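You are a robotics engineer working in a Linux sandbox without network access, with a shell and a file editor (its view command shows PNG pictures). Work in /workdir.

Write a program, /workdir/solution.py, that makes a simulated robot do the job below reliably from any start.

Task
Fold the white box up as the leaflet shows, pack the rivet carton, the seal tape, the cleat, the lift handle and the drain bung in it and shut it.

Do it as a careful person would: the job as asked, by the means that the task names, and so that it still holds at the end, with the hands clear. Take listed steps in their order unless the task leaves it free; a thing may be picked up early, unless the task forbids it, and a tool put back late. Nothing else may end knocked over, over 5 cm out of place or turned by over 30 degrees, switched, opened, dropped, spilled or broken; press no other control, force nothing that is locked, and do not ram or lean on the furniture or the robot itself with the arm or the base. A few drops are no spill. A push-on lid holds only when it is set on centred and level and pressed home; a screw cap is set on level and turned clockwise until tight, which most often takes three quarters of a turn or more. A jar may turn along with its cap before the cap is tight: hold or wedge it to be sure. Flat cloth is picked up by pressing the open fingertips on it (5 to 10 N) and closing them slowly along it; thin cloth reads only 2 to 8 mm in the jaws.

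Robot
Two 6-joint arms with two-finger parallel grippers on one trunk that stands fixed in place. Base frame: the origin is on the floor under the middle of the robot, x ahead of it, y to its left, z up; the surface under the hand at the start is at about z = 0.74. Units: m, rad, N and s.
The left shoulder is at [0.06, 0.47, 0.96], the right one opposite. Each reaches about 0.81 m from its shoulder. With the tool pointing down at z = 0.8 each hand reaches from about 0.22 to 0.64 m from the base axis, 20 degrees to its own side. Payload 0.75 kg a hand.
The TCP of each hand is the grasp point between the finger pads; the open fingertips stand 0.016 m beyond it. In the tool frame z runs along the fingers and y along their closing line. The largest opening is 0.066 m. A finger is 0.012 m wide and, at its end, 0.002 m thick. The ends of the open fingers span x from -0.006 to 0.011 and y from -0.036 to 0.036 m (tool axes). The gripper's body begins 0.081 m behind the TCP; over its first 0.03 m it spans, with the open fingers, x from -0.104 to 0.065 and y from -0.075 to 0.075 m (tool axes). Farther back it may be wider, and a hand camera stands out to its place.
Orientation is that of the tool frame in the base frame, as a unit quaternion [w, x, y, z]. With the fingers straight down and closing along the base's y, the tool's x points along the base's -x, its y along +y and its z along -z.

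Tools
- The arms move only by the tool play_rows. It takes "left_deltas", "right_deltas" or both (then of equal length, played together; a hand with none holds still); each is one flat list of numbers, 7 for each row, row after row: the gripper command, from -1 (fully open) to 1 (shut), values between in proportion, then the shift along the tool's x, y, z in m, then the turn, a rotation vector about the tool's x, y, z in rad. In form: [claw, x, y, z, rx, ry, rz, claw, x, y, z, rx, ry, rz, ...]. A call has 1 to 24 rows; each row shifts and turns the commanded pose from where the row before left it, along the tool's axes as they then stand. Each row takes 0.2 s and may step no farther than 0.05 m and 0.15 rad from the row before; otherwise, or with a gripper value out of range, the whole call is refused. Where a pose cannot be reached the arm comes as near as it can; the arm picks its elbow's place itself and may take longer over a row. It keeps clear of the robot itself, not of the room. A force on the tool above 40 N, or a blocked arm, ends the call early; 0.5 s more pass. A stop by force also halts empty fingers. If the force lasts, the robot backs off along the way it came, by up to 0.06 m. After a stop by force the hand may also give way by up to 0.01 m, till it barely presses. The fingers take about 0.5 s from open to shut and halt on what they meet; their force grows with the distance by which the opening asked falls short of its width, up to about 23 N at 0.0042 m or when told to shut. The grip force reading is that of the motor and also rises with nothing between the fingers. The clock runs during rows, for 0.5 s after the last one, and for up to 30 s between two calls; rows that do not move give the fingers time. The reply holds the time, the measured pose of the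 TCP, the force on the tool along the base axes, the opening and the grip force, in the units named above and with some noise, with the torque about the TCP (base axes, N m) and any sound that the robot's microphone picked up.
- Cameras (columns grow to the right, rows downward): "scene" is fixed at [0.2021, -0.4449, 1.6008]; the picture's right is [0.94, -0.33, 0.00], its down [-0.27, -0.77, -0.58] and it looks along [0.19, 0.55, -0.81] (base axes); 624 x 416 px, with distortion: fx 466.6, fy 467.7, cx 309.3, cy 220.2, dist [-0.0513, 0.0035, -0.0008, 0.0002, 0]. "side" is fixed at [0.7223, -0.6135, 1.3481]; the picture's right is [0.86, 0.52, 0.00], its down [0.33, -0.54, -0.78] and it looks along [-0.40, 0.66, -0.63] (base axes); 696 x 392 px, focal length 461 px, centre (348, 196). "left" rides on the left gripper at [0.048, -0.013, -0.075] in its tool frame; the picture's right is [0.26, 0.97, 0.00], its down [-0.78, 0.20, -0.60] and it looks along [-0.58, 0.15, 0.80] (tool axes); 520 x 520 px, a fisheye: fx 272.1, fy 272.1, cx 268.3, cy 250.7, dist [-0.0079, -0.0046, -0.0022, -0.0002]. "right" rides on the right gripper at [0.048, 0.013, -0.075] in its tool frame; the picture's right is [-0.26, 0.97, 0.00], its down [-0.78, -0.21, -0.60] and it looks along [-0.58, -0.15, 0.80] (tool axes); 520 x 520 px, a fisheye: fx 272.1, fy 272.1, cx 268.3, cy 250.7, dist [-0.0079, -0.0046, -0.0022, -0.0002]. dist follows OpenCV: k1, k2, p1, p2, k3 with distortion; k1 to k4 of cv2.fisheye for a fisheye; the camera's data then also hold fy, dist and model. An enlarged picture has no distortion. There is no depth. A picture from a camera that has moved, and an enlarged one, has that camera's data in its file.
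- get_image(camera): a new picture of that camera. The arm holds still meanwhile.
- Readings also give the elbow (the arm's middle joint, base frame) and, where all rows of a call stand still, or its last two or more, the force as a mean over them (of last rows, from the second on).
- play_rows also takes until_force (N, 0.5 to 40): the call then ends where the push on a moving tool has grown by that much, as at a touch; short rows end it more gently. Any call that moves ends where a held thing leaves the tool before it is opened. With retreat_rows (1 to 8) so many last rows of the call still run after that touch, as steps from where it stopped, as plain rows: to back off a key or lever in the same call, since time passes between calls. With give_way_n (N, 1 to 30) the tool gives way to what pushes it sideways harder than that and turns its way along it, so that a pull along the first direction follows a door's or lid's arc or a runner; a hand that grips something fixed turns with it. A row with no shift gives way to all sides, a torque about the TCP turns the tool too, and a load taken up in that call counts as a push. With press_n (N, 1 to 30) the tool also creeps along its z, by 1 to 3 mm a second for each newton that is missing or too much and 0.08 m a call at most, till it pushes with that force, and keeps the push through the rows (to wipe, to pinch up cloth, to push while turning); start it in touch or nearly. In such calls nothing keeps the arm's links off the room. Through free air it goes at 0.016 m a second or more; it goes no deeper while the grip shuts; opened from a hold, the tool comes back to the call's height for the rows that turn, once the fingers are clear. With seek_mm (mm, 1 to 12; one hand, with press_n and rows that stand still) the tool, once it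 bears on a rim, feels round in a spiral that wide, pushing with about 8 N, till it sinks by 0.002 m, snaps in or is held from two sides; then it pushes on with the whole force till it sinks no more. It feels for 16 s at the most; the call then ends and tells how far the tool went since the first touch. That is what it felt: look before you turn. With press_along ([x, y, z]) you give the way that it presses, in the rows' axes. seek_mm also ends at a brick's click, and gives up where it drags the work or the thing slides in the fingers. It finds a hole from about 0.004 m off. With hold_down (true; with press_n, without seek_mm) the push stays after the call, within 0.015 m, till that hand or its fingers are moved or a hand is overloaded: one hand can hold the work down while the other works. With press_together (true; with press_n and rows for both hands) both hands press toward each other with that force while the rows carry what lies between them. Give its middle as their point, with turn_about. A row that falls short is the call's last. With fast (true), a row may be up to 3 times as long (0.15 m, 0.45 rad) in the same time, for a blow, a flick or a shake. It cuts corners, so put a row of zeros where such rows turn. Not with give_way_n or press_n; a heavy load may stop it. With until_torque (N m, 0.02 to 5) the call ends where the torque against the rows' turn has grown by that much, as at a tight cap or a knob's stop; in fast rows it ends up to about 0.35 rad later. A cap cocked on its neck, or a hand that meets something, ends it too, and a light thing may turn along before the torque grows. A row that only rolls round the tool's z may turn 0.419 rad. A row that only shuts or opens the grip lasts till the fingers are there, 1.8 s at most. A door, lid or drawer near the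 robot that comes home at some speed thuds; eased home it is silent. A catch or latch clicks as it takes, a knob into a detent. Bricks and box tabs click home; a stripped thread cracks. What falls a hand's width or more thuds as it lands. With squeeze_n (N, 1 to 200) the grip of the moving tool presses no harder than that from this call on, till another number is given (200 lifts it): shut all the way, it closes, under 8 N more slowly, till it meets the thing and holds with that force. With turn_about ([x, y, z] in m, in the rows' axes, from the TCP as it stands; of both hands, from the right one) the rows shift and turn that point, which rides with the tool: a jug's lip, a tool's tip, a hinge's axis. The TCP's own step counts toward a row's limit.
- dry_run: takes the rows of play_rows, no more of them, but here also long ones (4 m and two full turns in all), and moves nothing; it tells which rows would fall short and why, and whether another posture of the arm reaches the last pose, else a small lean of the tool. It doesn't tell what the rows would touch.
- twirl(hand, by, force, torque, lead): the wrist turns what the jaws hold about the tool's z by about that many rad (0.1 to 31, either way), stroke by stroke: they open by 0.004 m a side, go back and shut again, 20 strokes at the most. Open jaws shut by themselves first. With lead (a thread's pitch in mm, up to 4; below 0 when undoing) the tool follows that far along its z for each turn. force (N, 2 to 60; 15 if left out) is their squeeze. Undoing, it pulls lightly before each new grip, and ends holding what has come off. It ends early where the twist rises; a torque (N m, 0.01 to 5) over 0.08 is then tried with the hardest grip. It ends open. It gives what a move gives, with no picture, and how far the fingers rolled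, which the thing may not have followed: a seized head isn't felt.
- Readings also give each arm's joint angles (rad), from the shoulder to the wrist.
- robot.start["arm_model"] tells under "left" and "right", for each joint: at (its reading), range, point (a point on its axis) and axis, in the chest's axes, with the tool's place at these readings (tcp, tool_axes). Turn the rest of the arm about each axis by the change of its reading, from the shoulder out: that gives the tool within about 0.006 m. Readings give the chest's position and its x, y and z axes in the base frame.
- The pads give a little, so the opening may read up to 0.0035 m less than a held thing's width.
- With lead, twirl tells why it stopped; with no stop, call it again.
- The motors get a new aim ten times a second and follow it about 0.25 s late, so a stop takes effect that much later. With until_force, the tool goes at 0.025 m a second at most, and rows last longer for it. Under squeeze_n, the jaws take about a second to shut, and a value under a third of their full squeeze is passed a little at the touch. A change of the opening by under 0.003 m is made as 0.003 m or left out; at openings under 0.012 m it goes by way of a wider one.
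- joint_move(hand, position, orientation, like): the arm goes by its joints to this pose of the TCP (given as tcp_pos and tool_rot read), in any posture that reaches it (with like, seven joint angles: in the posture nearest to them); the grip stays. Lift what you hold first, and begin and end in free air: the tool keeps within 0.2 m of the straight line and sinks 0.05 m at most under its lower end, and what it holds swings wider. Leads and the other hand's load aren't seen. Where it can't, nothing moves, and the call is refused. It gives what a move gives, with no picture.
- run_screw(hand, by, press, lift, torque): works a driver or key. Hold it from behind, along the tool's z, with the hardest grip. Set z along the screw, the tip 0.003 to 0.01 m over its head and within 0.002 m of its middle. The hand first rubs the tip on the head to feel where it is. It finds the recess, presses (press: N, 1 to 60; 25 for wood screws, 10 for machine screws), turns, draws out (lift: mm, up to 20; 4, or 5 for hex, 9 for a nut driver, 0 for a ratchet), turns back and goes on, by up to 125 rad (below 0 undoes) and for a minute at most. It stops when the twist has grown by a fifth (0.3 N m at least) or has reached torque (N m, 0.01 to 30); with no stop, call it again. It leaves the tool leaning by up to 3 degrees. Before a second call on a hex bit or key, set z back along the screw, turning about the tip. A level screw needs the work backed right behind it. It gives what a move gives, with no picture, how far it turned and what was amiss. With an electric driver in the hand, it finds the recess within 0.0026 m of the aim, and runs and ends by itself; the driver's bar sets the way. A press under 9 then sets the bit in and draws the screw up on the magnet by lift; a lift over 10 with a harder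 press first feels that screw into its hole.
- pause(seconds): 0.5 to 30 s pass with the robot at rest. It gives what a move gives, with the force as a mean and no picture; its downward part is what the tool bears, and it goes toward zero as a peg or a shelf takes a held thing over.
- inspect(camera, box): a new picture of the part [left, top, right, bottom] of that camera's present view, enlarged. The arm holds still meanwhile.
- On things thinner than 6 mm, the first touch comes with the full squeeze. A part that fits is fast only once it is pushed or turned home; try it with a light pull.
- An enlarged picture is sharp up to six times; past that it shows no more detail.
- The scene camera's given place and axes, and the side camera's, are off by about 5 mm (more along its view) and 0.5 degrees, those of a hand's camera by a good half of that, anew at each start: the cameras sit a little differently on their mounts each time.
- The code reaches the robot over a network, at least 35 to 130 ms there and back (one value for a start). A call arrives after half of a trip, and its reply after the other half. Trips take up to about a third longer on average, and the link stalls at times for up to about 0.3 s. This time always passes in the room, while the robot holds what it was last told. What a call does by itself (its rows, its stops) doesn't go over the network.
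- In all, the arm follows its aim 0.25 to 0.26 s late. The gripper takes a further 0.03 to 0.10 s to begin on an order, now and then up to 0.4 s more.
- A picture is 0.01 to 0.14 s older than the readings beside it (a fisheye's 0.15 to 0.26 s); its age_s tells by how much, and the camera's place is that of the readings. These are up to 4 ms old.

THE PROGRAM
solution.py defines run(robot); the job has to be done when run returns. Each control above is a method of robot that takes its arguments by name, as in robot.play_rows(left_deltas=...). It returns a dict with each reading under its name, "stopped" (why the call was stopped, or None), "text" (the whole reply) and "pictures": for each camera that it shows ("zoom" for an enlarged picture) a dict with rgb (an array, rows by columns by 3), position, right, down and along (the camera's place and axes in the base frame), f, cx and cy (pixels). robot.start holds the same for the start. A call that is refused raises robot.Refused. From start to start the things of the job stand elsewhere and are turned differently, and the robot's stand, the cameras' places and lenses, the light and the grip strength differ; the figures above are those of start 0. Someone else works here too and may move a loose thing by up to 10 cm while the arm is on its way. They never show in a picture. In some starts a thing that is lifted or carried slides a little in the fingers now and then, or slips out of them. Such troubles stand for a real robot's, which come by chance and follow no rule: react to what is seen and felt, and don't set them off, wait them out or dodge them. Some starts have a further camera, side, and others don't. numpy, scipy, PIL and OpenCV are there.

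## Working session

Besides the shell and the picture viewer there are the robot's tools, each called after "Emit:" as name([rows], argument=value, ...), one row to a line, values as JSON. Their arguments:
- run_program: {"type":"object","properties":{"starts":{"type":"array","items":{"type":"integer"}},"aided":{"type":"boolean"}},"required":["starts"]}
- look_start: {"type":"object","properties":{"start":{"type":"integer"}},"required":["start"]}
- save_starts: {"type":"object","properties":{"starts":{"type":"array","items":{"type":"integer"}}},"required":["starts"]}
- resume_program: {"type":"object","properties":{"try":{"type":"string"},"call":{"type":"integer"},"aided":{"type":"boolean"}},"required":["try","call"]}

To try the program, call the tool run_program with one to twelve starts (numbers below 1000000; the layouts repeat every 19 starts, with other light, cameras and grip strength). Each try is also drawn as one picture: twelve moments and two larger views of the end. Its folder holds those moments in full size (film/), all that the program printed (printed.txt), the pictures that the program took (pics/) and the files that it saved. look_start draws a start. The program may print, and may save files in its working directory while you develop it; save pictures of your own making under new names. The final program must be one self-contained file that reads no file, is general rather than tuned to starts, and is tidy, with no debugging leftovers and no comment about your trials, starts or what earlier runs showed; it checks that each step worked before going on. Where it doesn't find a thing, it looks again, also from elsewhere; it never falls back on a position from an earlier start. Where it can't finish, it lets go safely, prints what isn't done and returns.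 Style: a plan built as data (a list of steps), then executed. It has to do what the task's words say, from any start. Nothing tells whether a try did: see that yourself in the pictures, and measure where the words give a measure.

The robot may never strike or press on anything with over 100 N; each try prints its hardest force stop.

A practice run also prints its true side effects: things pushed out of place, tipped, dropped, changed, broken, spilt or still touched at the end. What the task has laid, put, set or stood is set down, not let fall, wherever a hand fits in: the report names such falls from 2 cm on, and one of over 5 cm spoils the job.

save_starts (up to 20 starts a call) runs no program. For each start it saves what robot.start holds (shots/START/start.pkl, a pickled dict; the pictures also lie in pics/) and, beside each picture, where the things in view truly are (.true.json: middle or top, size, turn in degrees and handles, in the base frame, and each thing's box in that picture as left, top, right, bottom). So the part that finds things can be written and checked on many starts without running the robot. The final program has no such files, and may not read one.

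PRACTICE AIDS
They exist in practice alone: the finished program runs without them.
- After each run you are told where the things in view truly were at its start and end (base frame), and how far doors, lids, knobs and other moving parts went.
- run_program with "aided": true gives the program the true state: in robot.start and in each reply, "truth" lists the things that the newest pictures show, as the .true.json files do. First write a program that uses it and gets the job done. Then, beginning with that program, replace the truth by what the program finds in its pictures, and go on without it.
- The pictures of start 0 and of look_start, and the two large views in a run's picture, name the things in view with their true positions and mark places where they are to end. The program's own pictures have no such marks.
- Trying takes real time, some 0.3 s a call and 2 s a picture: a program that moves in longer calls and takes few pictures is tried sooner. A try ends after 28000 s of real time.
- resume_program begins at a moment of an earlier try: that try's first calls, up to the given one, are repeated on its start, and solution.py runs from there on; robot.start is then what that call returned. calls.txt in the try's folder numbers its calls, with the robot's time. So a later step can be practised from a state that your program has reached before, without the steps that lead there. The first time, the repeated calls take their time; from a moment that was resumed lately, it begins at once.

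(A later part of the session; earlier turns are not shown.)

Emit:
resume_program(try="021_start8", call=29, aided=true)

```text
start 8: the program ran to its end; ended at 95 s after 45 calls; force stops 0; side effects: kit box is still touched; picture: runs/027_start8/film.png
truly, at the start (base frame, m): white box middle [0.414, 0.066, 0.741], turned -7.0 degrees; rivet carton middle [0.511, -0.313, 0.75], turned 100.0 degrees; white box inside top [0.415, 0.068, 0.743], turned -7.0 degrees; seal tape middle [0.511, -0.202, 0.749], turned 89.0 degrees; cleat middle [0.635, -0.118, 0.749], turned 175.0 degrees; lift handle middle [0.582, -0.198, 0.75], turned 102.0 degrees; drain bung middle [0.419, -0.19, 0.75], turned 17.0 degrees; lamp rocker middle [0.37, -0.38, 0.759], turned -87.0 degrees; voltmeter middle [0.455, -0.395, 0.754], turned -86.0 degrees; lamp rocker middle [0.37, -0.436, 0.759], turned -94.0 degrees; cube relay middle [0.53, -0.405, 0.758], turned -85.0 degrees; power outlet barrel middle [0.455, -0.47, 0.76], turned -90.0 degrees; lamp rocker middle [0.37, -0.492, 0.759], turned -88.0 degrees; white box left side middle [0.289, 0.081, 0.741], turned to 0.0 degrees (shut 90.0, open 0.0); cube relay middle [0.53, -0.471, 0.758], turned -93.0 degrees; white box left front ear middle [0.277, -0.021, 0.741], turned to -0.0 degrees (shut 90.0, open 0.0)
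truly, at the end (base frame, m): white box middle [0.414, 0.025, 0.741], turned -16.0 degrees; rivet carton middle [0.511, -0.313, 0.75], turned 100.0 degrees; white box inside top [0.415, 0.027, 0.743], turned -16.0 degrees; seal tape middle [0.511, -0.202, 0.749], turned 89.0 degrees; cleat middle [0.635, -0.118, 0.749], turned 175.0 degrees; lift handle middle [0.582, -0.198, 0.75], turned 102.0 degrees; drain bung middle [0.42, -0.191, 0.75], turned 7.0 degrees; white box back wall middle [0.443, 0.123, 0.742], turned to 0.0 degrees (shut 90.0, open 0.0); white box left back ear middle [0.321, 0.157, 0.742], turned to 0.1 degrees (shut 90.0, open 0.0); white box left side middle [0.293, 0.061, 0.742], turned to 0.1 degrees (shut 90.0, open 0.0); white box lid middle [0.469, 0.215, 0.742], turned to -0.0 degrees (shut 90.0, open 0.0); white box right back ear middle [0.563, 0.087, 0.742], turned to 0.1 degrees (shut 90.0, open 0.0); white box right side middle [0.536, -0.01, 0.742], turned to 0.1 degrees (shut 90.0, open 0.0); white box front wall middle [0.386, -0.072, 0.742], turned to 0.0 degrees (shut 90.0, open 0.0); white box left lid wing middle [0.359, 0.25, 0.742], turned to 0.0 degrees (shut 90.0, open 0.0); white box right lid wing middle [0.581, 0.186, 0.742], turned to 0.0 degrees (shut 90.0, open 0.0)
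truly, parts that move: white box left side turns from 90 (shut) to 0 (open) degrees: 0 at the start, 0 to 0.1 on the way, 0.1 at the end; white box left front ear turns from 90 (shut) to 0 (open) degrees: -0 at the start, -0 to -0 on the way, 0 at the end; white box inner wall turns from 90 (shut) to 0 (open) degrees: -0 at the start, -0 to -0 on the way, 0 at the end; white box left lid wing turns from 90 (shut) to 0 (open) degrees: 0 at the start, 0 to 0 on the way, 0 at the end; white box wall top turns from 90 (shut) to 0 (open) degrees: -0 at the start, -0 to -0 on the way, 0 at the end; white box lid flap turns from 90 (shut) to 0 (open) degrees: 0 at the start, 0 to 0 on the way, 0 at the end; white box front wall turns from 90 (shut) to 0 (open) degrees: -0 at the start, -0 to -0 on the way, 0 at the end; white box back wall turns from 90 (shut) to 0 (open) degrees: -0 at the start, -0 to -0 on the way, 0 at the end
```

```bash
cd /workdir && bash dev/o.sh
```

```text
runs/027_start8
right 30 6 [-40.   0.   0.] [-23.  -6.  -1.] [-11.5   7.7   0.3]
right 30 6 [ 0. 40.  0.] [-1. 37. -1.] [-8.3  8.2  0.5]
right 30 6 [0.  0.  9.7] [-3.  0.  0.] [-5.5  3.5  0.5]
right 30 6 [ 40.  -40.   -9.7] [ 15. -28.   0.] [15.9 -7.1  0.2]
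left 30 6 [-40.   0.   0.] [-23.   3.   1.] [-6.8 -3.9 -0.8]
left 30 6 [ 0. 40.  0.] [-8. 25. -2.] [ 1.2  2.9 -0.6]
left 30 6 [0.  0.  9.7] [-1.  2.  0.] [-4.4 -2.5 -0.7]
left 30 6 [ 40.  -40.   -9.7] [ 37. -42.  -3.] [-1.7 -1.8 -0.4]
left 0 6 [-40.   0.   0.] [-24.   0.   0.] [-8.3 -3.5 -0.4]
left 0 6 [ 0. 40.  0.] [-9. 21. -1.] [ 2.5  4.5 -0.3]
left 0 6 [0.  0.  9.7] [-2.  4.  0.] [-1.8  1.1 -0.3]
left 0 6 [ 40.  -40.   -9.7] [ 39. -41.   0.] [ 1.3 -1.5 -0.5]
left 30 14 [-40.   0.   0.] [-24.   5.   1.] [-10.   -7.8  -0.7]
left 30 14 [ 0. 40.  0.] [-15.  23.  -2.] [ 5.2  6.1 -0.5]
left 30 14 [0.  0.  9.7] [1. 3. 1.] [-1.2  0.1 -0.7]
left 30 14 [ 40.  -40.   -9.7] [ 38. -42.  -1.] [ 2.3 -3.2 -0.4]
== snap 74 end t=94.5
```

```bash
cd /workdir && cat > /tmp/p.py <<'EOF'
exec(open('dev/ed.py').read())
put('moves','''
def pin(box, u, v, tilt, heading, force=10, gap=50, camera=180):
    """Both fingertips press the board to the table."""
    return resting(at(box, (u, v, 3), lean(tilt, heading), heading + camera, gap), force)


def ear_pinch(box, s, u=105.2, v=-132, gap=36, push=(0, 0, -2)):
    """The jaws across the end of a flat front ear, the inner finger at u, in the slit beside it."""
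    return at(box, (s * (u + gap / 2), v, 0), -UP, 90 * s, gap, np.multiply(push, [s, 1, 1]))


def ear_roll(box, s, angles):
    return [swung(box, SIDES[s], ear_pinch(box, s), a).but(gap=0.03) for a in angles]


def ear_push(box, s, end, start):
    """One finger sweeps an ear in (end -1 front, 1 back), and the jaws then press it towards its side."""
    wall, goals = 101.5 + 40 * np.cos(np.radians(box[SIDES[s]])), []
    for angle, clear in [(start, 9)] + [(a, 0) for a in np.linspace(start, 135, 7)[1:]]:
        bulk = 1.5 + clear + 10 * max(polar(1, angle)[0], 0) + abs(polar(11.5, angle)[1])
        v, inward = polar(31, angle) + polar(bulk, angle - 90)
        gap = np.interp(angle, [20, 80], [10, 50])
        goals.append(at(box, (s * (wall - inward), end * (73 + v), 28), -UP, -90, gap, finger=90 + 90 * s))
    return goals + [at(box, (s * (wall - inward), end * v, 28), -UP, -90, gap) for inward, v, gap in ((6, 53, 26), (2, 49, 6))]


def wall_lift(box, angle, tilt, camera, out=0):
    """The lower finger of the open hand under the front wall, which stands at angle."""
    v, up = polar(np.interp(angle, [25, 60], [68, 40]), angle) + polar(1.5, angle - 90)
    return at(box, (0, -76.5 - v - out, 1.5 + up), lean(tilt, 90), camera, 64, finger=-90)


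def wall_roll(box, angle, tilt, camera):
    """The far finger leads the inner wall over the top, through angle in all; the near one backs the front wall."""
    up, v = polar(6.9, angle / 2) + polar(28, angle) + polar(1.5 + 2.5 * (angle < 60), angle - 90)
    gap = max(v + np.interp(angle, [90, 130], [6, 1.5]), 14 * (angle < 90)) / np.cos(np.radians(tilt))
    return at(box, (0, -76.5 + v, 50.6 + up), lean(tilt, 90), camera, gap, finger=90)
''')
ed('moves','''box's own axes
''','''box's own axes
SIDES = {-1: "near", 1: "far"}


''')
ed('job','''SIDES = {-1: "near", 1: "far"}
''','')
put('job','''
    def slide(self, paths):
        """Slide the box, with both hands pressing on it, to where the paths have room."""
        goal = self.best_place(paths)
        for _ in range(4):
            step = 1.1 * difference(goal.t, self.box.t)
            if np.linalg.norm(step * [1, 1, 1, 0, 0, 0.15]) < 0.010:
                return
            way = [Box(*(self.box.t[:2, 3] + k * step[:2]), self.box.yaw + k * step[5]) for k in np.linspace(0, 1, 6)]
            pads = self.rig.roomiest({"left": [pin(box, 0, 150, 20, -60, 7) for box in way],
                                      "right": [pin(box, u, -155, tilt, heading, 6) for box in way]}
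                                     for tilt in (20, 30, 38) for u in (-40, 0, 40) for heading in (70, 45, 95))
            self.press(**{h: pads[h][0] for h in HANDS})
            drag = {h: 3.5 * unit(pads[h][-1].p - pads[h][0].p) for h in HANDS}
            self.rig.move(speed=0.14, **{h: [g.but(push=g.push + drag[h]) for g in pads[h][1:]] for h in HANDS})
            self.box.t = goal.t
            self.lift(*HANDS, by=0.08)
            self.watch(list(self.rig.lenses), 0.01, reaches=(24, 18, 12, 9, 6, 4, 3, 2, 2))
            print("slid", difference(goal.t, self.box.t)[[0, 1, 5]] * [1000, 1000, 57])

    def lift(self, *hands, by=0.05):
        self.rig.move(rest=1, **{h: [self.rig.here(h), self.rig.here(h).but(UP * by)] for h in hands})

    def hold(self, goal):
        if np.linalg.norm(goal.p - self.rig.goal["right"].p) > 0.012:
            self.press(right=goal)

    def start_side(self, s):
        """Pinch the side's front ear by its edges and roll it up, so that the side stays off the table."""
        rig, name = self.rig, SIDES[s]
        self.slide(lambda box: [{"left": [ear_pinch(box, s, 106, -145, 50)] + ear_roll(box, s, (25, 48))},
                                {"left": [side_push(box, s, 19, 10), side_push(box, s, 150)],
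                                 "right": pin(box, -10, -100, 38, 80)}])
        self.park("right")
        self.go("left", ear_pinch(self.box, s, 106, -144, 50), 0.014)
        self.watch(["left"])
        rig.move(speed=0.03, left=[ear_pinch(self.box, s, u, v, 50, push) for u, v, push in (
            (106, -144, (0, 0, 0)), (102, -143, (-2, 0, -2)), (102.8, -128, (-1, 2, -2)))])
        show("in", "left")
        rig.move(rest=2, left=ear_pinch(self.box, s, 105, -130).but(gap=0.03))
        show("shut", "left")
        if rig.gap("left") < 0.033:
            raise Trouble("the ear was not pinched")
        self.box.t[:2, 3] += (rig.tip("left")[:3, 3] - ear_pinch(self.box, s).p)[:2]
        rig.move(speed=0.06, left=ear_roll(self.box, s, (8, 18, 28, 38, 48)))
        peek()
        rig.move(speed=0.06, rest=1, left=ear_roll(self.box, s, (38, 28)) + [ear_roll(self.box, s, [22])[0].but(gap=0.048)])
        self.box[name] = 20
        self.go("left", side_push(self.box, s, 20, 12), 0.05)
        self.watch(["scene", "left"], loose=[name])

    def raise_side(self, s, seconds):
        """Push the side over, well past upright, and hold it there till it stays upright by itself."""
        rig, name, start = self.rig, SIDES[s], min(self.box[SIDES[s]], 80)
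        self.go("left", side_push(self.box, s, start, 12), 0.04)
        self.hold(pin(self.box, -10, -100, 38, 80, 16))
        rig.move(speed=0.07, left=[side_push(self.box, s, start, 12)]
                 + [side_push(self.box, s, a) for a in np.linspace(start, 148, 10)])
        rig.wait(seconds)
        show("over", "left"), peek()
        rig.move(speed=0.08, left=[side_push(self.box, s, a, 4) for a in (125, 105, 86)] + [side_push(self.box, s, 70, 10)])
        self.box[name] = 85
        self.lift("left")
        self.watch(["scene", "left"], loose=[name], play=20)

    def fold_ear(self, s, end):
        rig, name = self.rig, SIDES[s] + (" back ear" if end > 0 else " front ear")
        self.hold(pin(self.box, -10, -160, 35, 80, 18) if end < 0 else pin(self.box, -10, -100, 38, 80, 18))
        path = ear_push(self.box, s, end, self.box[name])
        self.go("left", path[0], 0.035)
        rig.move(speed=0.07, rest=2, left=path)
        show(name), peek()
        rig.move(left=[path[-2], path[-3], path[-4]])
        self.lift("left")
        self.box[name] = 88
        self.watch(["scene", "left"], loose=[name, SIDES[s]], play=20)

    def raise_front(self):
        """Lift the box by a side, get a finger under the front wall, press the floor down and push the wall up."""
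        rig = self.rig

        def handle(box, gap):
            return at(box, (101.5, -15, 24), -UP, -90, gap)

        def floor(box):
            return pin(box, 0, 40, 25, -90, 18, camera=0)

        self.slide(lambda box: [{"left": handle(box, 30), "right": wall_lift(box, 25, 45, 180, 60)},
                                {"left": floor(box), "right": [wall_roll(box, a, 15, 180) for a in (0, 90, 180)]}])
        self.go("right", wall_lift(self.box, 25, 45, 180, 60))
        self.go("left", handle(self.box, 30), 0.04)
        rig.move(left=handle(self.box, 30))
        rig.move(rest=2, left=handle(self.box, 0))
        rig.move(left=handle(self.box, 0).but(UP * 0.06))
        peek()
        rig.move(right=wall_lift(self.box, 25, 45, 180))
        rig.move(rest=1, left=[handle(self.box, 0).but(UP * 0.025), handle(self.box, 30).but(UP * 0.025)])
        self.lift("left")
        peek()
        self.press(left=floor(self.box))
        peek()
        self.watch(["scene", "left"], 0.01, loose=["front", "top", "inner"])
        rig.move(speed=0.06, right=[wall_lift(self.box, a, 45, 180) for a in range(30, 101, 10)])
        rig.wait(20)
        show("up"), peek()
        rig.move(right=[wall_lift(self.box, a, 45, 180) for a in range(90, 20, -15)])
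        self.box["front"] = 55
        self.watch(["scene", "left"], loose=["front", "top", "inner"])

    def lock_front(self):
        rig = self.rig
        first = wall_roll(self.box, 0, 25, 180)
        back = self.box.t[:3, :3] @ [0, -0.085, -0.03]
        rig.move(right=[wall_lift(self.box, 25, 45, 180, 70), wall_lift(self.box, 25, 45, 180, 70).but(gap=0.014), first.but(back)])
        for part in ((0, 20, 40), (60, 75, 90), (105, 120, 135), (150, 165)):
            rig.move(speed=0.05, right=[wall_roll(self.box, a, np.interp(a, [100, 160], [25, 15]), 180) for a in part])
            show(part[-1]), peek(0, -60, 0.13)
        self.lift("left")
        rig.move(rest=3, right=wall_roll(self.box, 180, 15, 180).but(gap=0))
        show("shut"), peek(0, -60, 0.13)
        rig.move(rest=2, right=rig.goal["right"].but(gap=0.04))
        self.lift("right", by=0.06)
        self.watch(["scene", "left"], 0.01, loose=["front", "top", "inner"])
''')
put('rig','''
    def wait(self, seconds):
        for _ in range(int(np.ceil(seconds / 30))):
            self.reply = self.robot.pause(seconds=max(float(seconds / np.ceil(seconds / 30)), 0.5))
''')
ed('job','''        creases = np.radians([play''','''        aid(views)
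        creases = np.radians([play''','''        return views
''','''        compare()
        return views
''')
ed('rig','self.move(speed=0.2, squeeze=squeeze, **{hand: best[1]})','self.move(speed=0.2, rest=1, squeeze=squeeze, **{hand: best[1]})')
open('dev/devtools.py','a').write('''
def aid(views):
    T = [t for e in JOB.rig.robot.log[-len(views):] for t in e.get('truth') or []]
    JOB.rig.robot.truth = list({t['name']: t for t in T}.values())
    for t in T:
        if 'now' in t and t['name'][10:] in TRUE_NAME: JOB.box[TRUE_NAME[t['name'][10:]]] = t['now']
''')
ed('devtools','''(f"({JOB.box[n]:.0f})" if est else '')''','''(f"({JOB.box[n]:.0f})" if est and abs(JOB.box[n] - t['now']) > 2 else '')''')
EOF
python3 /tmp/p.py
cat > dev/e10.py <<'EOF'
def experiment(j):
    j.start_side(1); snap('')
    for t in (5,10,20): j.raise_side(1,t)
    snap('side')
    j.start_side(-1); j.raise_side(-1,45); snap('side')
    for s,e in ((-1,1),(1,1),(1,-1),(-1,-1)):
        j.fold_ear(s,e); snap('ear')
        if j.box[SIDES[s]+(' back ear' if e>0 else ' front ear')]<60: return
    j.raise_front(); snap('front'); j.lock_front()
EOF
cat > /tmp/a.py <<'EOF'
exec(open('dev/off.py').read())
for cam in (0,180):
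    print(cam); scan(lambda b: {"left":pin(b,0,40,25,-90,camera=0),"right":[wall_lift(b,25,45,cam,60),wall_lift(b,95,45,cam)]+[wall_roll(b,a,t,cam) for a,t in ((0,25),(90,25),(180,15))]},ys=(.14,.17,.2,.23),top=3)
for s in (1,-1):
    print(s); scan(lambda box: {"left": [ear_pinch(box, s, 106, -145, 50)] + ear_roll(box, s, (25, 48))},top=2)
EOF
python3 /tmp/a.py; python3 dev/mk.py e10 021 29
```

```text
0
  -26 0.35 0.23 30 box -26; right joints -19@0, left joints 1@0, right things 18@0
  -49 0.41 0.23 0 box -49; right joints -19@2, right things 17@0, left joints 24@0
  -50 0.32 0.14 -15 box -8; right joints -3@1, right things -1@0, right deck 10@0
180
  1 0.32 0.17 0 box 22; right things 1@0, right joints 6@4, left joints 13@0
  1 0.35 0.17 0 box 2; right joints 1@4, right things 1@0, left joints 16@0
  -0 0.32 0.17 -15 box -0; right joints -0@1, right things 4@0, right deck 17@0
1
  9 0.32 0.22 0 box 29; left joints 9@0, left things 12@0, left table 26@2
  7 0.32 0.26 -15 box 7; left joints 17@1, left table 26@2, left things 32@0
-1
  -16 0.35 0.18 15 box -16; left deck -7@0, left joints -1@0, left things 17@0
  -16 0.35 0.26 15 box -16; left deck -7@0, left joints 3@0, left table 26@2
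```

Emit:
resume_program(try="021_start8", call=29, aided=true)

```text
start 8: the program ran to its end; ended at 82 s after 24 calls; force stops 0; side effects: kit box inner is still touched; picture: runs/028_start8/film.png
truly, at the start (base frame, m): white box middle [0.414, 0.066, 0.741], turned -7.0 degrees; rivet carton middle [0.511, -0.313, 0.75], turned 100.0 degrees; white box inside top [0.415, 0.068, 0.743], turned -7.0 degrees; seal tape middle [0.511, -0.202, 0.749], turned 89.0 degrees; cleat middle [0.635, -0.118, 0.749], turned 175.0 degrees; lift handle middle [0.582, -0.198, 0.75], turned 102.0 degrees; drain bung middle [0.419, -0.19, 0.75], turned 17.0 degrees; lamp rocker middle [0.37, -0.38, 0.759], turned -87.0 degrees; voltmeter middle [0.455, -0.395, 0.754], turned -86.0 degrees; lamp rocker middle [0.37, -0.436, 0.759], turned -94.0 degrees; cube relay middle [0.53, -0.405, 0.758], turned -85.0 degrees; power outlet barrel middle [0.455, -0.47, 0.76], turned -90.0 degrees; lamp rocker middle [0.37, -0.492, 0.759], turned -88.0 degrees; white box left side middle [0.289, 0.081, 0.741], turned to 0.0 degrees (shut 90.0, open 0.0); cube relay middle [0.53, -0.471, 0.758], turned -93.0 degrees; white box left front ear middle [0.277, -0.021, 0.741], turned to -0.0 degrees (shut 90.0, open 0.0)
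truly, at the end (base frame, m): white box middle [0.34, 0.221, 0.742], turned 3.0 degrees; rivet carton middle [0.511, -0.313, 0.75], turned 100.0 degrees; white box inside top [0.34, 0.223, 0.743], turned 3.0 degrees; seal tape middle [0.511, -0.202, 0.749], turned 89.0 degrees; cleat middle [0.635, -0.118, 0.749], turned 175.0 degrees; lift handle middle [0.582, -0.198, 0.75], turned 102.0 degrees; drain bung middle [0.419, -0.19, 0.75], turned 17.0 degrees; white box right front ear middle [0.472, 0.126, 0.742], turned to 0.4 degrees (shut 90.0, open 0.0); white box inner wall middle [0.349, 0.065, 0.742], turned to 0.0 degrees (shut 90.0, open 0.0); white box wall top middle [0.348, 0.092, 0.742], turned to -0.0 degrees (shut 90.0, open 0.0); white box front wall middle [0.346, 0.12, 0.742], turned to -0.0 degrees (shut 90.0, open 0.0); white box right side middle [0.466, 0.228, 0.742], turned to -0.2 degrees (shut 90.0, open 0.0); leaflet middle [0.69, 0.139, 0.873], turned -98.0 degrees; white box left front ear middle [0.22, 0.112, 0.742], turned to 0.0 degrees (shut 90.0, open 0.0); white box right back ear middle [0.461, 0.329, 0.742], turned to -0.0 degrees (shut 90.0, open 0.0); white box back wall middle [0.335, 0.322, 0.742], turned to -0.0 degrees (shut 90.0, open 0.0)
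truly, parts that move: white box left side turns from 90 (shut) to 0 (open) degrees: 0 at the start, 0 to 0 on the way, 0 at the end; white box left front ear turns from 90 (shut) to 0 (open) degrees: -0 at the start, -0 to -0 on the way, 0 at the end; white box inner wall turns from 90 (shut) to 0 (open) degrees: -0 at the start, -0 to -0 on the way, 0 at the end; white box left lid wing turns from 90 (shut) to 0 (open) degrees: 0 at the start, 0 to 0.1 on the way, 0.1 at the end; white box wall top turns from 90 (shut) to 0 (open) degrees: -0 at the start, -0 to -0 on the way, -0 at the end; white box lid flap turns from 90 (shut) to 0 (open) degrees: 0 at the start, 0 to 0.2 on the way, 0.2 at the end; white box lid turns from 90 (shut) to 0 (open) degrees: 0 at the start, 0 to 0 on the way, -0 at the end; white box back wall turns from 90 (shut) to 0 (open) degrees: -0 at the start, -0 to -0 on the way, -0 at the end
```

```bash
cd /workdir && bash dev/o.sh
```

```text
runs/028_start8
place 1 [330. 220.   0.]
    seen 38 box off [ 5 -2  2] 0
slid [-14.   -0.3  -0.6]
    seen 47 box off [ 5 -2  2] 1
slid [-5.3  1.9 -0.5]
    seen 50 box off [ 5 -2  2] 0
51 in | l [ 123.  -133.8    1. ] e[-4.8 -5.8  1. ] F[ 6.2 -8.8  0. ] g50.0
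52 shut | l [ 125.5 -130.5    1.1] e[ 2.5 -0.5  1.1] F[ 5.6 -4.7  0.1] g33.0
  !! call 53 ['stopped in row 6 (left hand): the held thing left the tool; the commanded pose is now the measured one'] stopped in row 6 (left hand): the held thing left the tool; the comman
  File "solution.py", line 1045, in start_side
    rig.move(speed=0.06, left=ear_roll(self.box, s, (8, 18, 28, 38, 48)))
  File "solution.py", line 1193, in move_checked
    return _move(self, speed, rest, trims, squeeze, **paths)
  File "solution.py", line 734, in move
    raise Trouble(self.reply["stopped"] or "a hand could not reach")
<run_path>.Trouble: stopped in row 6 (left hand): the held thing left the tool; the commanded pose is now the measured one

== snap 53 end t=82.2
```

```bash
cd /workdir && cat > dev/load.py <<'EOF'
exec(open('/workdir/dev/off.py').read())
import zlib,glob
def unplain(o):
    if isinstance(o, dict):
        d = {k: unplain(v) for k, v in o.items()}
        if '__cls' in d:
            x = object.__new__(globals()[d.pop('__cls')]); x.__dict__.update(d); return x
        return d
    if isinstance(o, (list, tuple)): return type(o)(unplain(v) for v in o)
    return o
def load(run,n=None):
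    d=glob.glob(f'/workdir/runs/{run}*')[0]
    n=n or max(int(f.split('_')[-1][:-4]) for f in glob.glob(d+'/snap_*'))
    return unplain(pickle.loads(zlib.decompress(open(f'{d}/snap_{n}.pkl','rb').read()))[1]),{e['n']:e for e in pickle.load(open(d+'/log.pkl','rb'))}
EOF
cat > /tmp/a.py <<'EOF'
exec(open('dev/load.py').read())
for run,h,ns in (('028','left',(49,51,52,53)),('025','right',(33,35,36,37,38)),('023','left',(64,65,66))):
    j,L=load(run); r=j.rig; R=rz(j.box.yaw)
    for n in ns:
        r.reply=L[n]['r']; t=r.tip(h); g=L[n]['goal'][h]
        print(run,n,j.local(h),'rot err',np.degrees(rotv(t[:3,:3]@g['r'].T))@R,'tips z',[round((t[2,3]+k*r.gap(h)/2*t[2,1]-TABLE)*1000,1) for k in (1,-1)],'y',t[:3,1]@R,'trim',L[n]['trim'][h]*1000,r.reply[h+'_ft_force'])
EOF
python3 /tmp/a.py
```

```text
028 49 [ 125.59 -147.33   17.8 ] rot err [ 0.17  0.15 -0.7 ] tips z [np.float64(17.7), np.float64(17.9)] y [ 1.   -0.01 -0.  ] trim [ 1.88 -0.69  4.98] [-4.3, 4.7, 1.6]
028 51 [ 120.76 -135.26    1.  ] rot err [ 0.08  0.63 -0.97] tips z [np.float64(0.7), np.float64(1.3)] y [ 1.   -0.02 -0.01] trim [3.15 0.18 3.46] [6.3, -8.7, 0.0]
028 52 [ 123.2  -132.      1.06] rot err [-0.13  0.2  -0.28] tips z [np.float64(1.0), np.float64(1.1)] y [ 1. -0. -0.] trim [3.15 0.18 3.46] [3.4, -2.2, 1.0]
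028 53 [ 121.76 -132.27    7.45] rot err [-0.08 25.1   0.14] tips z [np.float64(13.5), np.float64(1.4)] y [0.92 0.   0.39] trim [3.15 0.18 3.46] [-2.8, 3.0, 0.4]
025 33 [-130.84 -148.95   11.93] rot err [-0.63  0.16  0.13] tips z [np.float64(11.8), np.float64(12.0)] y [ 1.    0.03 -0.  ] trim [0.44 0.65 2.16] [-0.9, -2.2, 2.1]
025 35 [-128.41 -148.09   -0.5 ] rot err [-0.37  0.1   0.8 ] tips z [np.float64(-0.5), np.float64(-0.5)] y [ 1.    0.04 -0.  ] trim [0.44 0.65 2.16] [-5.4, -5.6, 4.8]
025 36 [-124.48 -140.33   -0.31] rot err [-0.85 -0.1   0.16] tips z [np.float64(-0.3), np.float64(-0.3)] y [1.   0.03 0.  ] trim [0.44 0.65 2.16] [-4.4, -13.3, 10.6]
025 37 [-125.6  -138.74   -0.28] rot err [-0.95  0.32  0.5 ] tips z [np.float64(-0.4), np.float64(-0.2)] y [ 1.    0.03 -0.01] trim [0.44 0.65 2.16] [-3.9, -5.3, 7.0]
025 38 [-124.8  -139.34    4.56] rot err [-0.29 -0.16  1.17] tips z [np.float64(0.2), np.float64(9.0)] y [ 0.97  0.04 -0.26] trim [0.44 0.65 2.16] [-4.3, -6.6, 2.7]
023 64 [ 125.41 -135.17    8.75] rot err [-0.32  0.32  0.12] tips z [np.float64(8.6), np.float64(8.9)] y [ 1.    0.   -0.01] trim [-0.04  0.77  3.99] [-7.2, 5.8, 0.8]
023 65 [ 124.13 -132.23    2.05] rot err [-0.32  0.23 -0.36] tips z [np.float64(2.0), np.float64(2.1)] y [ 1.   -0.01 -0.  ] trim [-0.04  0.77  3.99] [7.3, -8.5, -2.9]
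023 66 [ 123.47 -130.63    2.28] rot err [-0.13  0.12  0.17] tips z [np.float64(2.2), np.float64(2.3)] y [ 1.  0. -0.] trim [-0.04  0.77  3.99] [3.8, -2.9, -0.2]
```

```bash
cd /workdir && cat > /tmp/p.py <<'EOF'
exec(open('dev/ed.py').read())
ed('moves','push=(0, 0, -2)):','push=(0, 0, -5)):')
ed('job','''        self.park("right")
        self.go("left", ear_pinch(self.box, s, 106, -144, 50), 0.014)
''','''        self.hold(pin(self.box, -70 * s, -100, 38, 90 - 10 * s, 18))
        self.go("left", ear_pinch(self.box, s, 106, -144, 50), 0.014)
''','''            (106, -144, (0, 0, 0)), (102, -143, (-2, 0, -2)), (102.8, -128, (-1, 2, -2)))])''',
'''            (106, -144, (0, 0, -2)), (102.8, -143, (-5, 0, -5)), (102.8, -131.6, (-2, 7, -5)))])''',
'ear_pinch(self.box, s, 105, -130).but(gap=0.03))','ear_roll(self.box, s, [0]))',
'''        self.box.t[:2, 3] += (rig.tip("left")[:3, 3] - ear_pinch(self.box, s).p)[:2]
''','''        self.lift("right", by=0.03)
        rig.move(speed=0.2, right=[rig.goal["right"].but((0, -0.1, 0.03)), PARK["right"]])
''','''{"left": [ear_pinch(box, s, 106, -145, 50)] + ear_roll(box, s, (25, 48))},
''','''{"left": ear_roll(box, s, (25, 48))},
                                {"left": ear_pinch(box, s, 106, -145, 50), "right": pin(box, -70 * s, -100, 38, 90 - 10 * s)},
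''')
ed('e10',"j.start_side(1); snap('')","j.start_side(1); snap('')")
EOF
python3 /tmp/p.py; python3 dev/mk.py e10 021 29
```

```text
(no output)
```

Emit:
resume_program(try="021_start8", call=29, aided=true)

```text
start 8: the program ran to its end; ended at 58 s after 4 calls; force stops 0; side effects: kit box inner is still touched; kit box lid is still touched; picture: runs/029_start8/film.png
truly, at the start (base frame, m): white box middle [0.414, 0.066, 0.741], turned -7.0 degrees; rivet carton middle [0.511, -0.313, 0.75], turned 100.0 degrees; white box inside top [0.415, 0.068, 0.743], turned -7.0 degrees; seal tape middle [0.511, -0.202, 0.749], turned 89.0 degrees; cleat middle [0.635, -0.118, 0.749], turned 175.0 degrees; lift handle middle [0.582, -0.198, 0.75], turned 102.0 degrees; drain bung middle [0.419, -0.19, 0.75], turned 17.0 degrees; lamp rocker middle [0.37, -0.38, 0.759], turned -87.0 degrees; voltmeter middle [0.455, -0.395, 0.754], turned -86.0 degrees; lamp rocker middle [0.37, -0.436, 0.759], turned -94.0 degrees; cube relay middle [0.53, -0.405, 0.758], turned -85.0 degrees; power outlet barrel middle [0.455, -0.47, 0.76], turned -90.0 degrees; lamp rocker middle [0.37, -0.492, 0.759], turned -88.0 degrees; white box left side middle [0.289, 0.081, 0.741], turned to 0.0 degrees (shut 90.0, open 0.0); cube relay middle [0.53, -0.471, 0.758], turned -93.0 degrees; white box left front ear middle [0.277, -0.021, 0.741], turned to -0.0 degrees (shut 90.0, open 0.0)
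truly, at the end (base frame, m): white box middle [0.341, 0.193, 0.742], turned 14.0 degrees; rivet carton middle [0.511, -0.313, 0.75], turned 100.0 degrees; white box inside top [0.341, 0.195, 0.743], turned 14.0 degrees; seal tape middle [0.511, -0.202, 0.749], turned 89.0 degrees; cleat middle [0.635, -0.118, 0.749], turned 175.0 degrees; lift handle middle [0.582, -0.198, 0.75], turned 102.0 degrees; drain bung middle [0.419, -0.19, 0.75], turned 17.0 degrees; white box inner wall middle [0.379, 0.041, 0.741], turned to 0.0 degrees (shut 90.0, open 0.0); white box wall top middle [0.372, 0.068, 0.742], turned to -0.0 degrees (shut 90.0, open 0.0); white box lid middle [0.293, 0.385, 0.741], turned to 0.0 degrees (shut 90.0, open 0.0); white box front wall middle [0.366, 0.095, 0.742], turned to 0.0 degrees (shut 90.0, open 0.0); white box back wall middle [0.316, 0.292, 0.742], turned to -0.0 degrees (shut 90.0, open 0.0); white box left lid wing middle [0.18, 0.36, 0.742], turned to 0.1 degrees (shut 90.0, open 0.0); white box left front ear middle [0.244, 0.063, 0.742], turned to 0.0 degrees (shut 90.0, open 0.0); white box left back ear middle [0.194, 0.261, 0.742], turned to 0.0 degrees (shut 90.0, open 0.0); white box lid flap middle [0.271, 0.474, 0.742], turned to 0.2 degrees (shut 90.0, open 0.0)
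truly, parts that move: white box left side turns from 90 (shut) to 0 (open) degrees: 0 at the start, 0 to 0 on the way, 0 at the end; white box left front ear turns from 90 (shut) to 0 (open) degrees: -0 at the start, -0 to -0 on the way, 0 at the end; white box inner wall turns from 90 (shut) to 0 (open) degrees: -0 at the start, -0 to -0 on the way, 0 at the end; white box left lid wing turns from 90 (shut) to 0 (open) degrees: 0 at the start, 0 to 0.1 on the way, 0.1 at the end; white box wall top turns from 90 (shut) to 0 (open) degrees: -0 at the start, -0 to -0 on the way, -0 at the end; white box lid flap turns from 90 (shut) to 0 (open) degrees: 0 at the start, 0 to 0.2 on the way, 0.2 at the end; white box lid turns from 90 (shut) to 0 (open) degrees: 0 at the start, 0 to 0 on the way, 0 at the end; white box back wall turns from 90 (shut) to 0 (open) degrees: -0 at the start, -0 to -0 on the way, -0 at the end
```

```bash
cd /workdir && bash dev/o.sh
```

```text
runs/029_start8
place 1 [315. 199.  18.]
  ?? call 33 (-27, 'left deck', 4)
  !! call 33 ["left hand out of reach, approached as far as the arm can: row 10 (row 10: the arm would meet the robot's body; short by 0.019 m and 0.035 rad)"] None
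  File "solution.py", line 989, in slide
    self.rig.move(speed=0.14, **{h: [g.but(push=g.push + drag[h]) for g in pads[h][1:]] for h in HANDS})
  File "solution.py", line 1195, in move_checked
    return _move(self, speed, rest, trims, squeeze, **paths)
  File "solution.py", line 734, in move
    raise Trouble(self.reply["stopped"] or "a hand could not reach")
<run_path>.Trouble: a hand could not reach

== snap 33 end t=57.8
```

```bash
cd /workdir && python3 - <<'EOF'
import json,glob
for s in range(19):
    T={}
    for s2 in (s,s+19):
      for f in glob.glob(f'shots/{s2}/pics/*.true.json'):
        d=json.load(open(f)); d=d if isinstance(d,list) else d.get('things',d)
        for t in d: T.setdefault(t['name'],t)
    if s==0: print(T['leaflet'],T['cleat'],T['drain bung'],T['lift handle'],T['seal tape'],T['rivet carton'],sep='\n')
    import pickle; st=pickle.load(open(f'shots/{s}/start.pkl','rb'))
    print(s,*[f"{n.split()[-1][:4]}:{T[n]['centre'][0]:.2f},{T[n]['centre'][1]:.2f},{T[n]['yaw']:.0f}" for n in ('leaflet','rivet carton','seal tape','cleat','lift handle','drain bung') if n in T],[round(v,1) for v in st['pictures']['scene']['position']],'side' in st['pictures'])
EOF
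```

```text
Traceback (most recent call last):
  File "<stdin>", line 8, in <module>
KeyError: 'leaflet'
```

```bash
cd /workdir && find shots/0 -type f | head -20; python3 -c "
import json,glob
f=glob.glob('shots/0/**/*scene*.true.json',recursive=True)[0]; d=json.load(open(f)); print(str(d)[:900])"
```

```text
shots/0/start.pkl
shots/0/pics/000_scene.png
shots/0/pics/000_left.json
shots/0/pics/000_left.png
shots/0/pics/000_side.true.json
shots/0/pics/000_scene.json
shots/0/pics/000_scene.true.json
shots/0/pics/000_right.true.json
shots/0/pics/000_right.png
shots/0/pics/000_left.true.json
shots/0/pics/000_side.json
shots/0/pics/000_right.json
shots/0/pics/000_side.png
{'time_s': 0.0, 'things': [{'name': 'white box', 'centre': [0.323, 0.141, 0.741], 'size': [0.203, 0.153, 0.003], 'yaw': -16.0, 'tilt': 0, 'foot_top_z': [0.74, 0.743], 'box': [227, 195, 318, 255]}, {'name': 'rivet carton', 'centre': [0.587, -0.137, 0.75], 'size': [0.056, 0.038, 0.02], 'yaw': -1.0, 'tilt': 0, 'foot_top_z': [0.74, 0.76], 'box': [421, 279, 456, 307]}, {'name': 'white box inside', 'top': [0.323, 0.143, 0.743], 'size': [0.176, 0.116], 'yaw': -16.0}, {'name': 'seal tape', 'centre': [0.674, -0.138, 0.749], 'size': [0.05, 0.05, 0.019], 'yaw': 147.0, 'tilt': 0, 'foot_top_z': [0.74, 0.759], 'box': [463, 267, 490, 293]}, {'name': 'cleat', 'centre': [0.443, -0.148, 0.749], 'size': [0.086, 0.018, 0.019], 'yaw': -155.0, 'tilt': 0, 'foot_top_z': [0.74, 0.759], 'box': [359, 307, 393, 335]}, {'name': 'lift handle', 'centre': [0.492, -0.263, 0.75], 'size': [0.094, 0.022, 0.022], 'yaw': 152
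```

```bash
cd /workdir && python3 - <<'EOF'
import json,glob,pickle
for s in range(19):
    T={}
    for s2 in (s,s+19):
      for f in glob.glob(f'shots/{s2}/pics/*.true.json'):
        for t in json.load(open(f))['things']: T.setdefault(t['name'],t)
    st=pickle.load(open(f'shots/{s}/start.pkl','rb'))
    print(s,*[f"{n.split()[-1][:3]}:{T[n]['centre'][0]*100:.0f},{T[n]['centre'][1]*100:.0f},{T[n]['yaw']:.0f}" for n in ('leaflet','rivet carton','seal tape','cleat','lift handle','drain bung') if n in T],[round(v,1) for v in st['pictures']['scene']['position']],int('side' in st['pictures']))
EOF
cat dev/t_top.py
```

```text
0 car:59,-14,-1 tap:67,-14,147 cle:44,-15,-155 han:49,-26,152 bun:32,-16,24 [np.float64(0.2), np.float64(-0.4), np.float64(1.6)] 1
1 car:39,-8,-134 tap:52,-23,-107 cle:37,-26,150 han:51,-6,115 bun:30,-11,32 [np.float64(0.2), np.float64(0.8), np.float64(1.4)] 1
2 car:48,-12,160 tap:47,-26,-120 cle:58,-6,158 han:62,-22,-1 bun:36,-17,26 [np.float64(-0.0), np.float64(-0.5), np.float64(1.5)] 1
3 car:40,-24,0 tap:33,-15,163 cle:50,-5,-15 han:55,-19,118 bun:45,-17,-18 [np.float64(0.2), np.float64(0.8), np.float64(1.5)] 1
4 car:32,-5,129 tap:55,-3,18 cle:44,-4,28 han:54,-13,99 bun:44,-12,-22 [np.float64(0.2), np.float64(0.9), np.float64(1.4)] 1
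5 car:36,-15,108 tap:65,-19,-98 cle:51,-30,33 han:50,-6,178 bun:54,-18,31 [np.float64(0.2), np.float64(0.6), np.float64(1.6)] 1
6 car:51,-19,93 tap:63,-19,-16 cle:43,-17,-54 han:33,-34,-167 bun:34,-16,-19 [np.float64(0.2), np.float64(0.7), np.float64(1.5)] 1
7 car:52,-12,4 tap:54,-24,-53 cle:60,-3,145 han:44,-8,-31 bun:32,-12,19 [np.float64(0.2), np.float64(0.8), np.float64(1.5)] 1
8 car:51,-31,100 tap:51,-20,89 cle:64,-12,175 han:58,-20,102 bun:42,-19,17 [np.float64(0.3), np.float64(0.8), np.float64(1.3)] 1
9 lea:64,40,-97 car:36,-12,20 tap:52,-3,166 cle:62,7,-3 han:48,7,15 bun:35,3,4 [np.float64(0.2), np.float64(0.9), np.float64(1.4)] 1
10 car:63,-13,114 tap:41,-8,-85 cle:51,-1,67 han:26,-10,-104 bun:39,-16,-30 [np.float64(0.2), np.float64(-0.4), np.float64(1.6)] 1
11 car:56,4,-89 tap:62,-7,-14 cle:49,-3,74 han:27,5,-88 bun:30,-4,-7 [np.float64(-0.3), np.float64(-0.7), np.float64(1.6)] 1
12 car:30,-22,-29 tap:54,-8,-146 cle:55,-27,38 han:35,-5,119 bun:44,-11,-19 [np.float64(0.3), np.float64(0.8), np.float64(1.6)] 1
13 car:34,-31,-141 tap:48,-23,99 cle:54,-3,-68 han:43,-10,81 bun:33,-19,-30 [np.float64(0.5), np.float64(0.8), np.float64(1.4)] 1
14 car:64,9,65 tap:50,1,42 cle:40,-6,-170 han:43,-18,175 bun:54,-12,-26 [np.float64(0.1), np.float64(0.8), np.float64(1.5)] 1
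15 car:44,-6,-123 tap:40,-15,-178 cle:58,-8,124 han:28,-14,-32 bun:28,-4,15 [np.float64(0.7), np.float64(0.9), np.float64(1.4)] 1
16 car:64,-18,83 tap:31,-16,-89 cle:50,-13,120 han:61,-9,157 bun:42,-12,7 [np.float64(-0.2), np.float64(-0.5), np.float64(1.4)] 1
17 car:51,-4,90 tap:50,-24,27 cle:57,-12,178 han:42,-6,60 bun:41,-20,-23 [np.float64(0.5), np.float64(0.6), np.float64(1.7)] 1
18 car:28,-16,-20 tap:56,-17,166 cle:40,-4,-156 han:43,-12,-31 bun:29,-6,0 [np.float64(0.3), np.float64(0.8), np.float64(1.6)] 1
exec(open('dev/base.py').read()+open('dev/vision.py').read())
import pickle,json,time,sys
sys.path.insert(0,'dev')
from mont import mont
ims=[]
ids=[0,3,4,8,9,11,14,15]
for i in ids:
    s=pickle.load(open(f'shots/{i}/start.pkl','rb'))
    c=Camera(s['pictures']['scene'])
    Y,X=np.meshgrid(np.arange(0.7,-0.5,-0.0025),np.arange(0.9,0.05,-0.0025))
    im=sample(c.rgb[:,:,::-1].copy(),c.project(np.stack([X,Y,X*0+.74],-1)))
    def pp(x,y): return (int((0.7-y)/.0025),int((0.9-x)/.0025))
    for x in np.arange(.1,.9,.1):
        for y in np.arange(-.4,.7,.1): cv2.circle(im,pp(x,y),3 if abs(y)<.01 and abs(x-.4)<.01 else 1,(255,0,0),-1)
    for z in (0.833,0.79):
      for p in c.on_plane(c.project([[0.19,y,z] for y in np.arange(-.6,.61,.02)]),.74): cv2.circle(im,pp(*p[:2]),1,(0,0,255),-1)
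    ims.append(im)
mont(ims,4,340,names=[str(i) for i in ids])
```

View /workdir/pics/all_a.png

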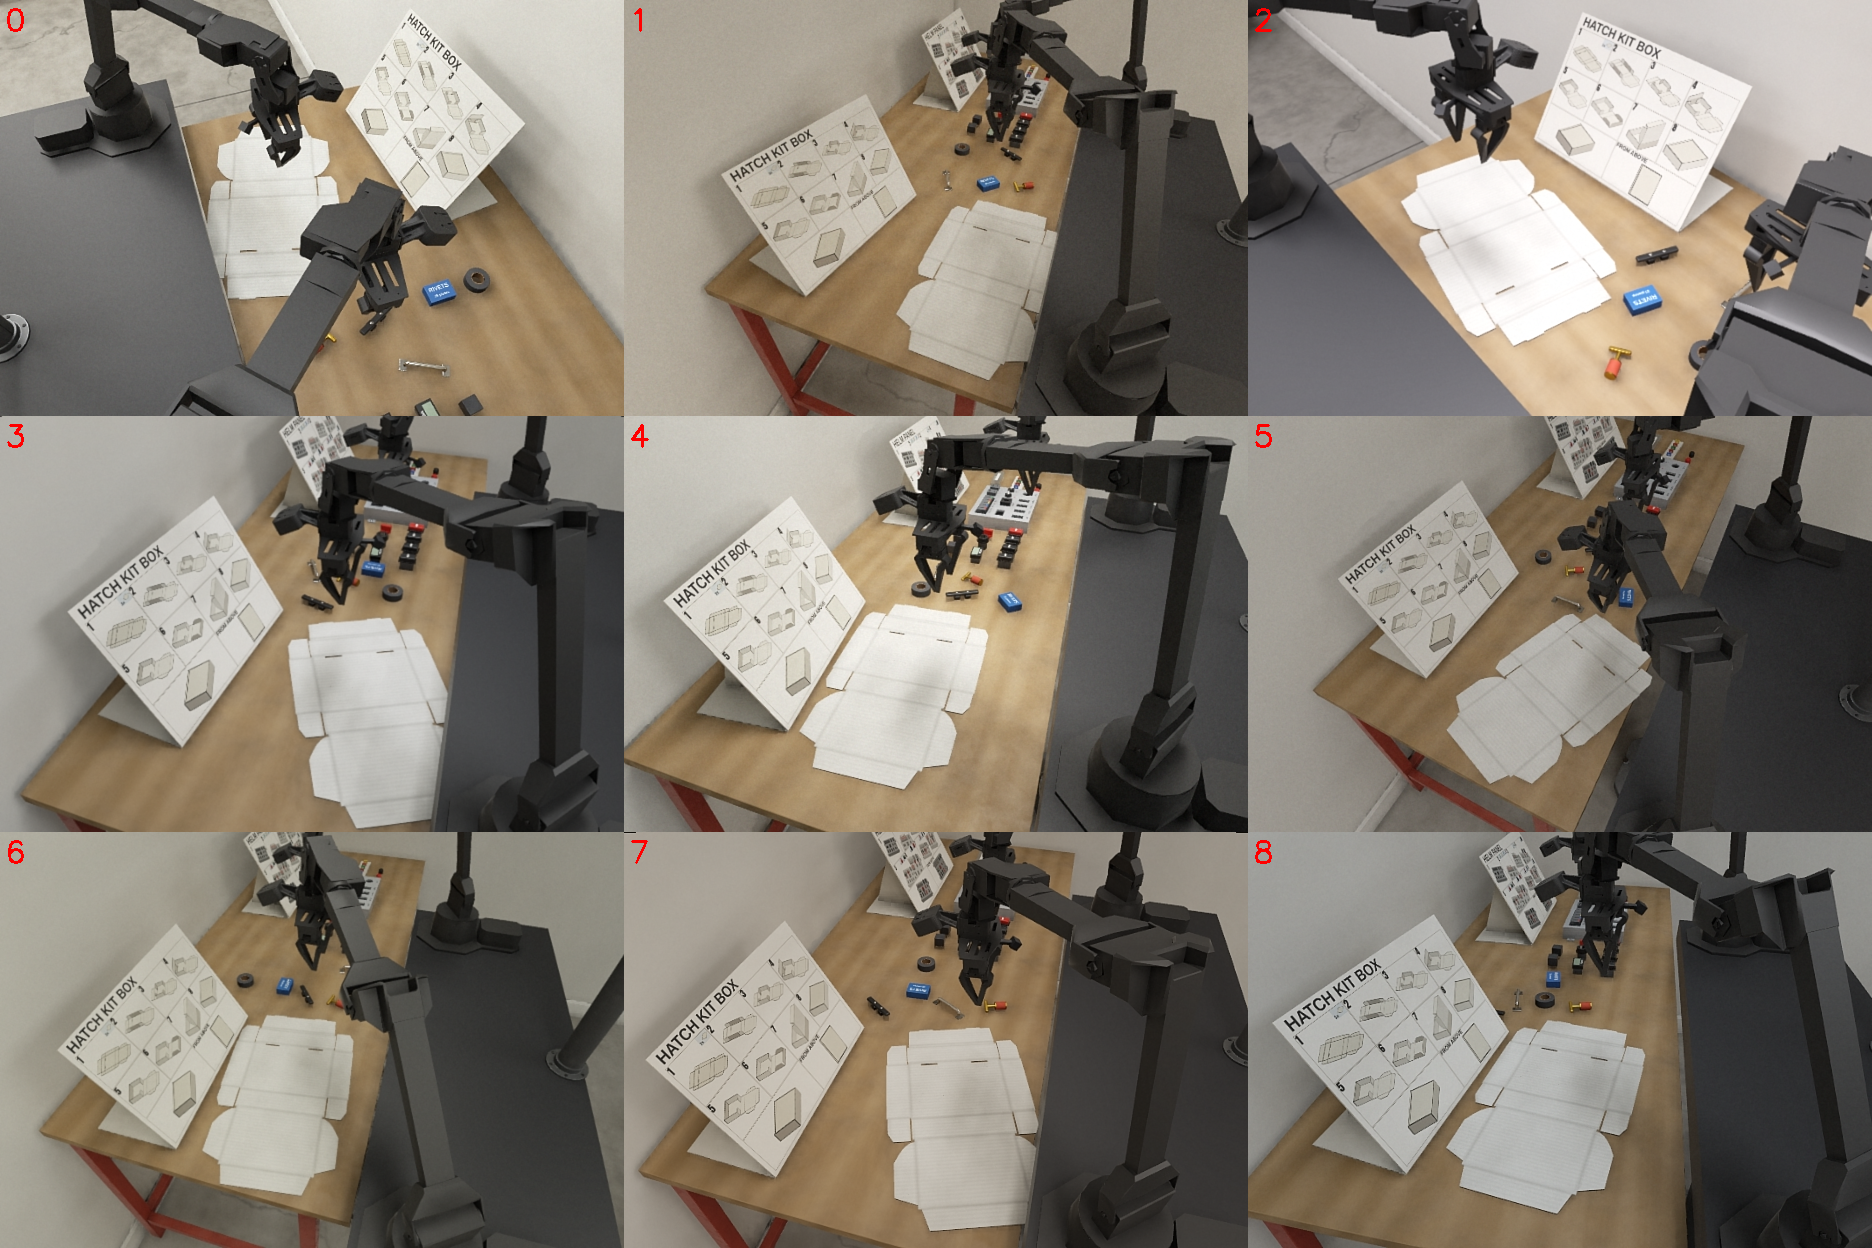

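```bash
cd /workdir && cat > dev/dry.py <<'EOF'
# python3 dev/dry.py : runs solution.py's experiment with a perfect fake robot; prints clearance warnings
import sys,types,os
os.makedirs('/tmp/dry',exist_ok=True); src=open('/workdir/solution.py').read(); os.chdir('/tmp/dry')
exec(compile(src,'/workdir/solution.py','exec'))
def print(*a,**k): builtins.print(*a,**k)
def _move(self,speed,rest,trims,squeeze,**paths):
    self.reply=dict(self.reply); self.robot.n+=1
    for h,p in paths.items():
        for g in p if isinstance(p,list) else [p]:
            if np.abs(self.joints_for(h,g)-self.joints_for(h,self.goal[h])).max()>2.2: print('  ?? jump',h,where())
            self.goal[h]=g.but(gap=self.goal[h].gap if g.gap is None else g.gap)
        t=fk(h,self.joints_for(h,self.goal[h])); x,y,z,w=Rot.from_matrix(t[:3,:3]).as_quat()
        self.reply.update({h+'_tcp_pos':t[:3,3],h+'_tool_rot':[w,x,y,z],h+'_grip_width':.035 if self.goal[h].gap==.03 else self.goal[h].gap})
def nothing(*a,**k): return []
Job.watch=show=peek=compare=Rig.wait=nothing
def snap(tag): print('==',tag)
t0=time.time(); run(types.SimpleNamespace(start=None,Refused=Exception)); print('cpu',round(time.time()-t0))
EOF
cat > /tmp/p.py <<'EOF'
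exec(open('dev/ed.py').read())
ed('job','''            pads = self.rig.roomiest({"left": [pin(box, 0, 150, 20, -60, 7) for box in way],
                                      "right": [pin(box, u, -155, tilt, heading, 6) for box in way]}
                                     for tilt in (20, 30, 38) for u in (-40, 0, 40) for heading in (70, 45, 95))
''','''            pads = self.rig.roomiest({"left": [pin(box, u, v, 20, heading, 7) for box in way]}
                                     for v in (150, 40) for u in (0, 50) for heading in (-70, -110))
            pads |= self.rig.roomiest({"right": [pin(box, u, -155, tilt, heading, 6) for box in way]}
                                      for tilt in (20, 30, 38) for u in (0, -50, 50) for heading in (70, 45, 95))
''')
ed('devtools',"print('  ?? call', self.robot.n + 1, worst)","print('  ?? call', self.robot.n + 1, worst, where())")
open('dev/devtools.py','a').write('''
def where(): return '>'.join(f.name for f in traceback.extract_stack() if hasattr(Job, f.name))
''')
EOF
python3 /tmp/p.py; python3 dev/mk.py e10 021 29; python3 dev/dry.py
```

```text
place 1 [315. 199.  18.]
slid [0. 0. 0.]
  ?? jump right start_side
== 
== side
place -7 [420. 180. -10.]
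slid [0. 0. 0.]
  ?? call 65 (-1, 'right joints', 0) start_side>hold>press
  ?? call 67 (-2, 'left deck', 0) start_side
  ?? call 69 (-1, 'right joints', 0) start_side>lift
  ?? call 71 (-2, 'left joints', 4) start_side
== side
== ear
== ear
  ?? call 90 (-19, 'left joints', 6) fold_ear>go
  ?? call 91 (-19, 'left joints', 0) fold_ear
== ear
  ?? call 94 (-19, 'left joints', 0) fold_ear>go
  ?? call 95 (-1, 'the other arm', 2) fold_ear
== ear
place 2 [395. 140. -12.]
slid [0. 0. 0.]
== front
== end
cpu 4
```

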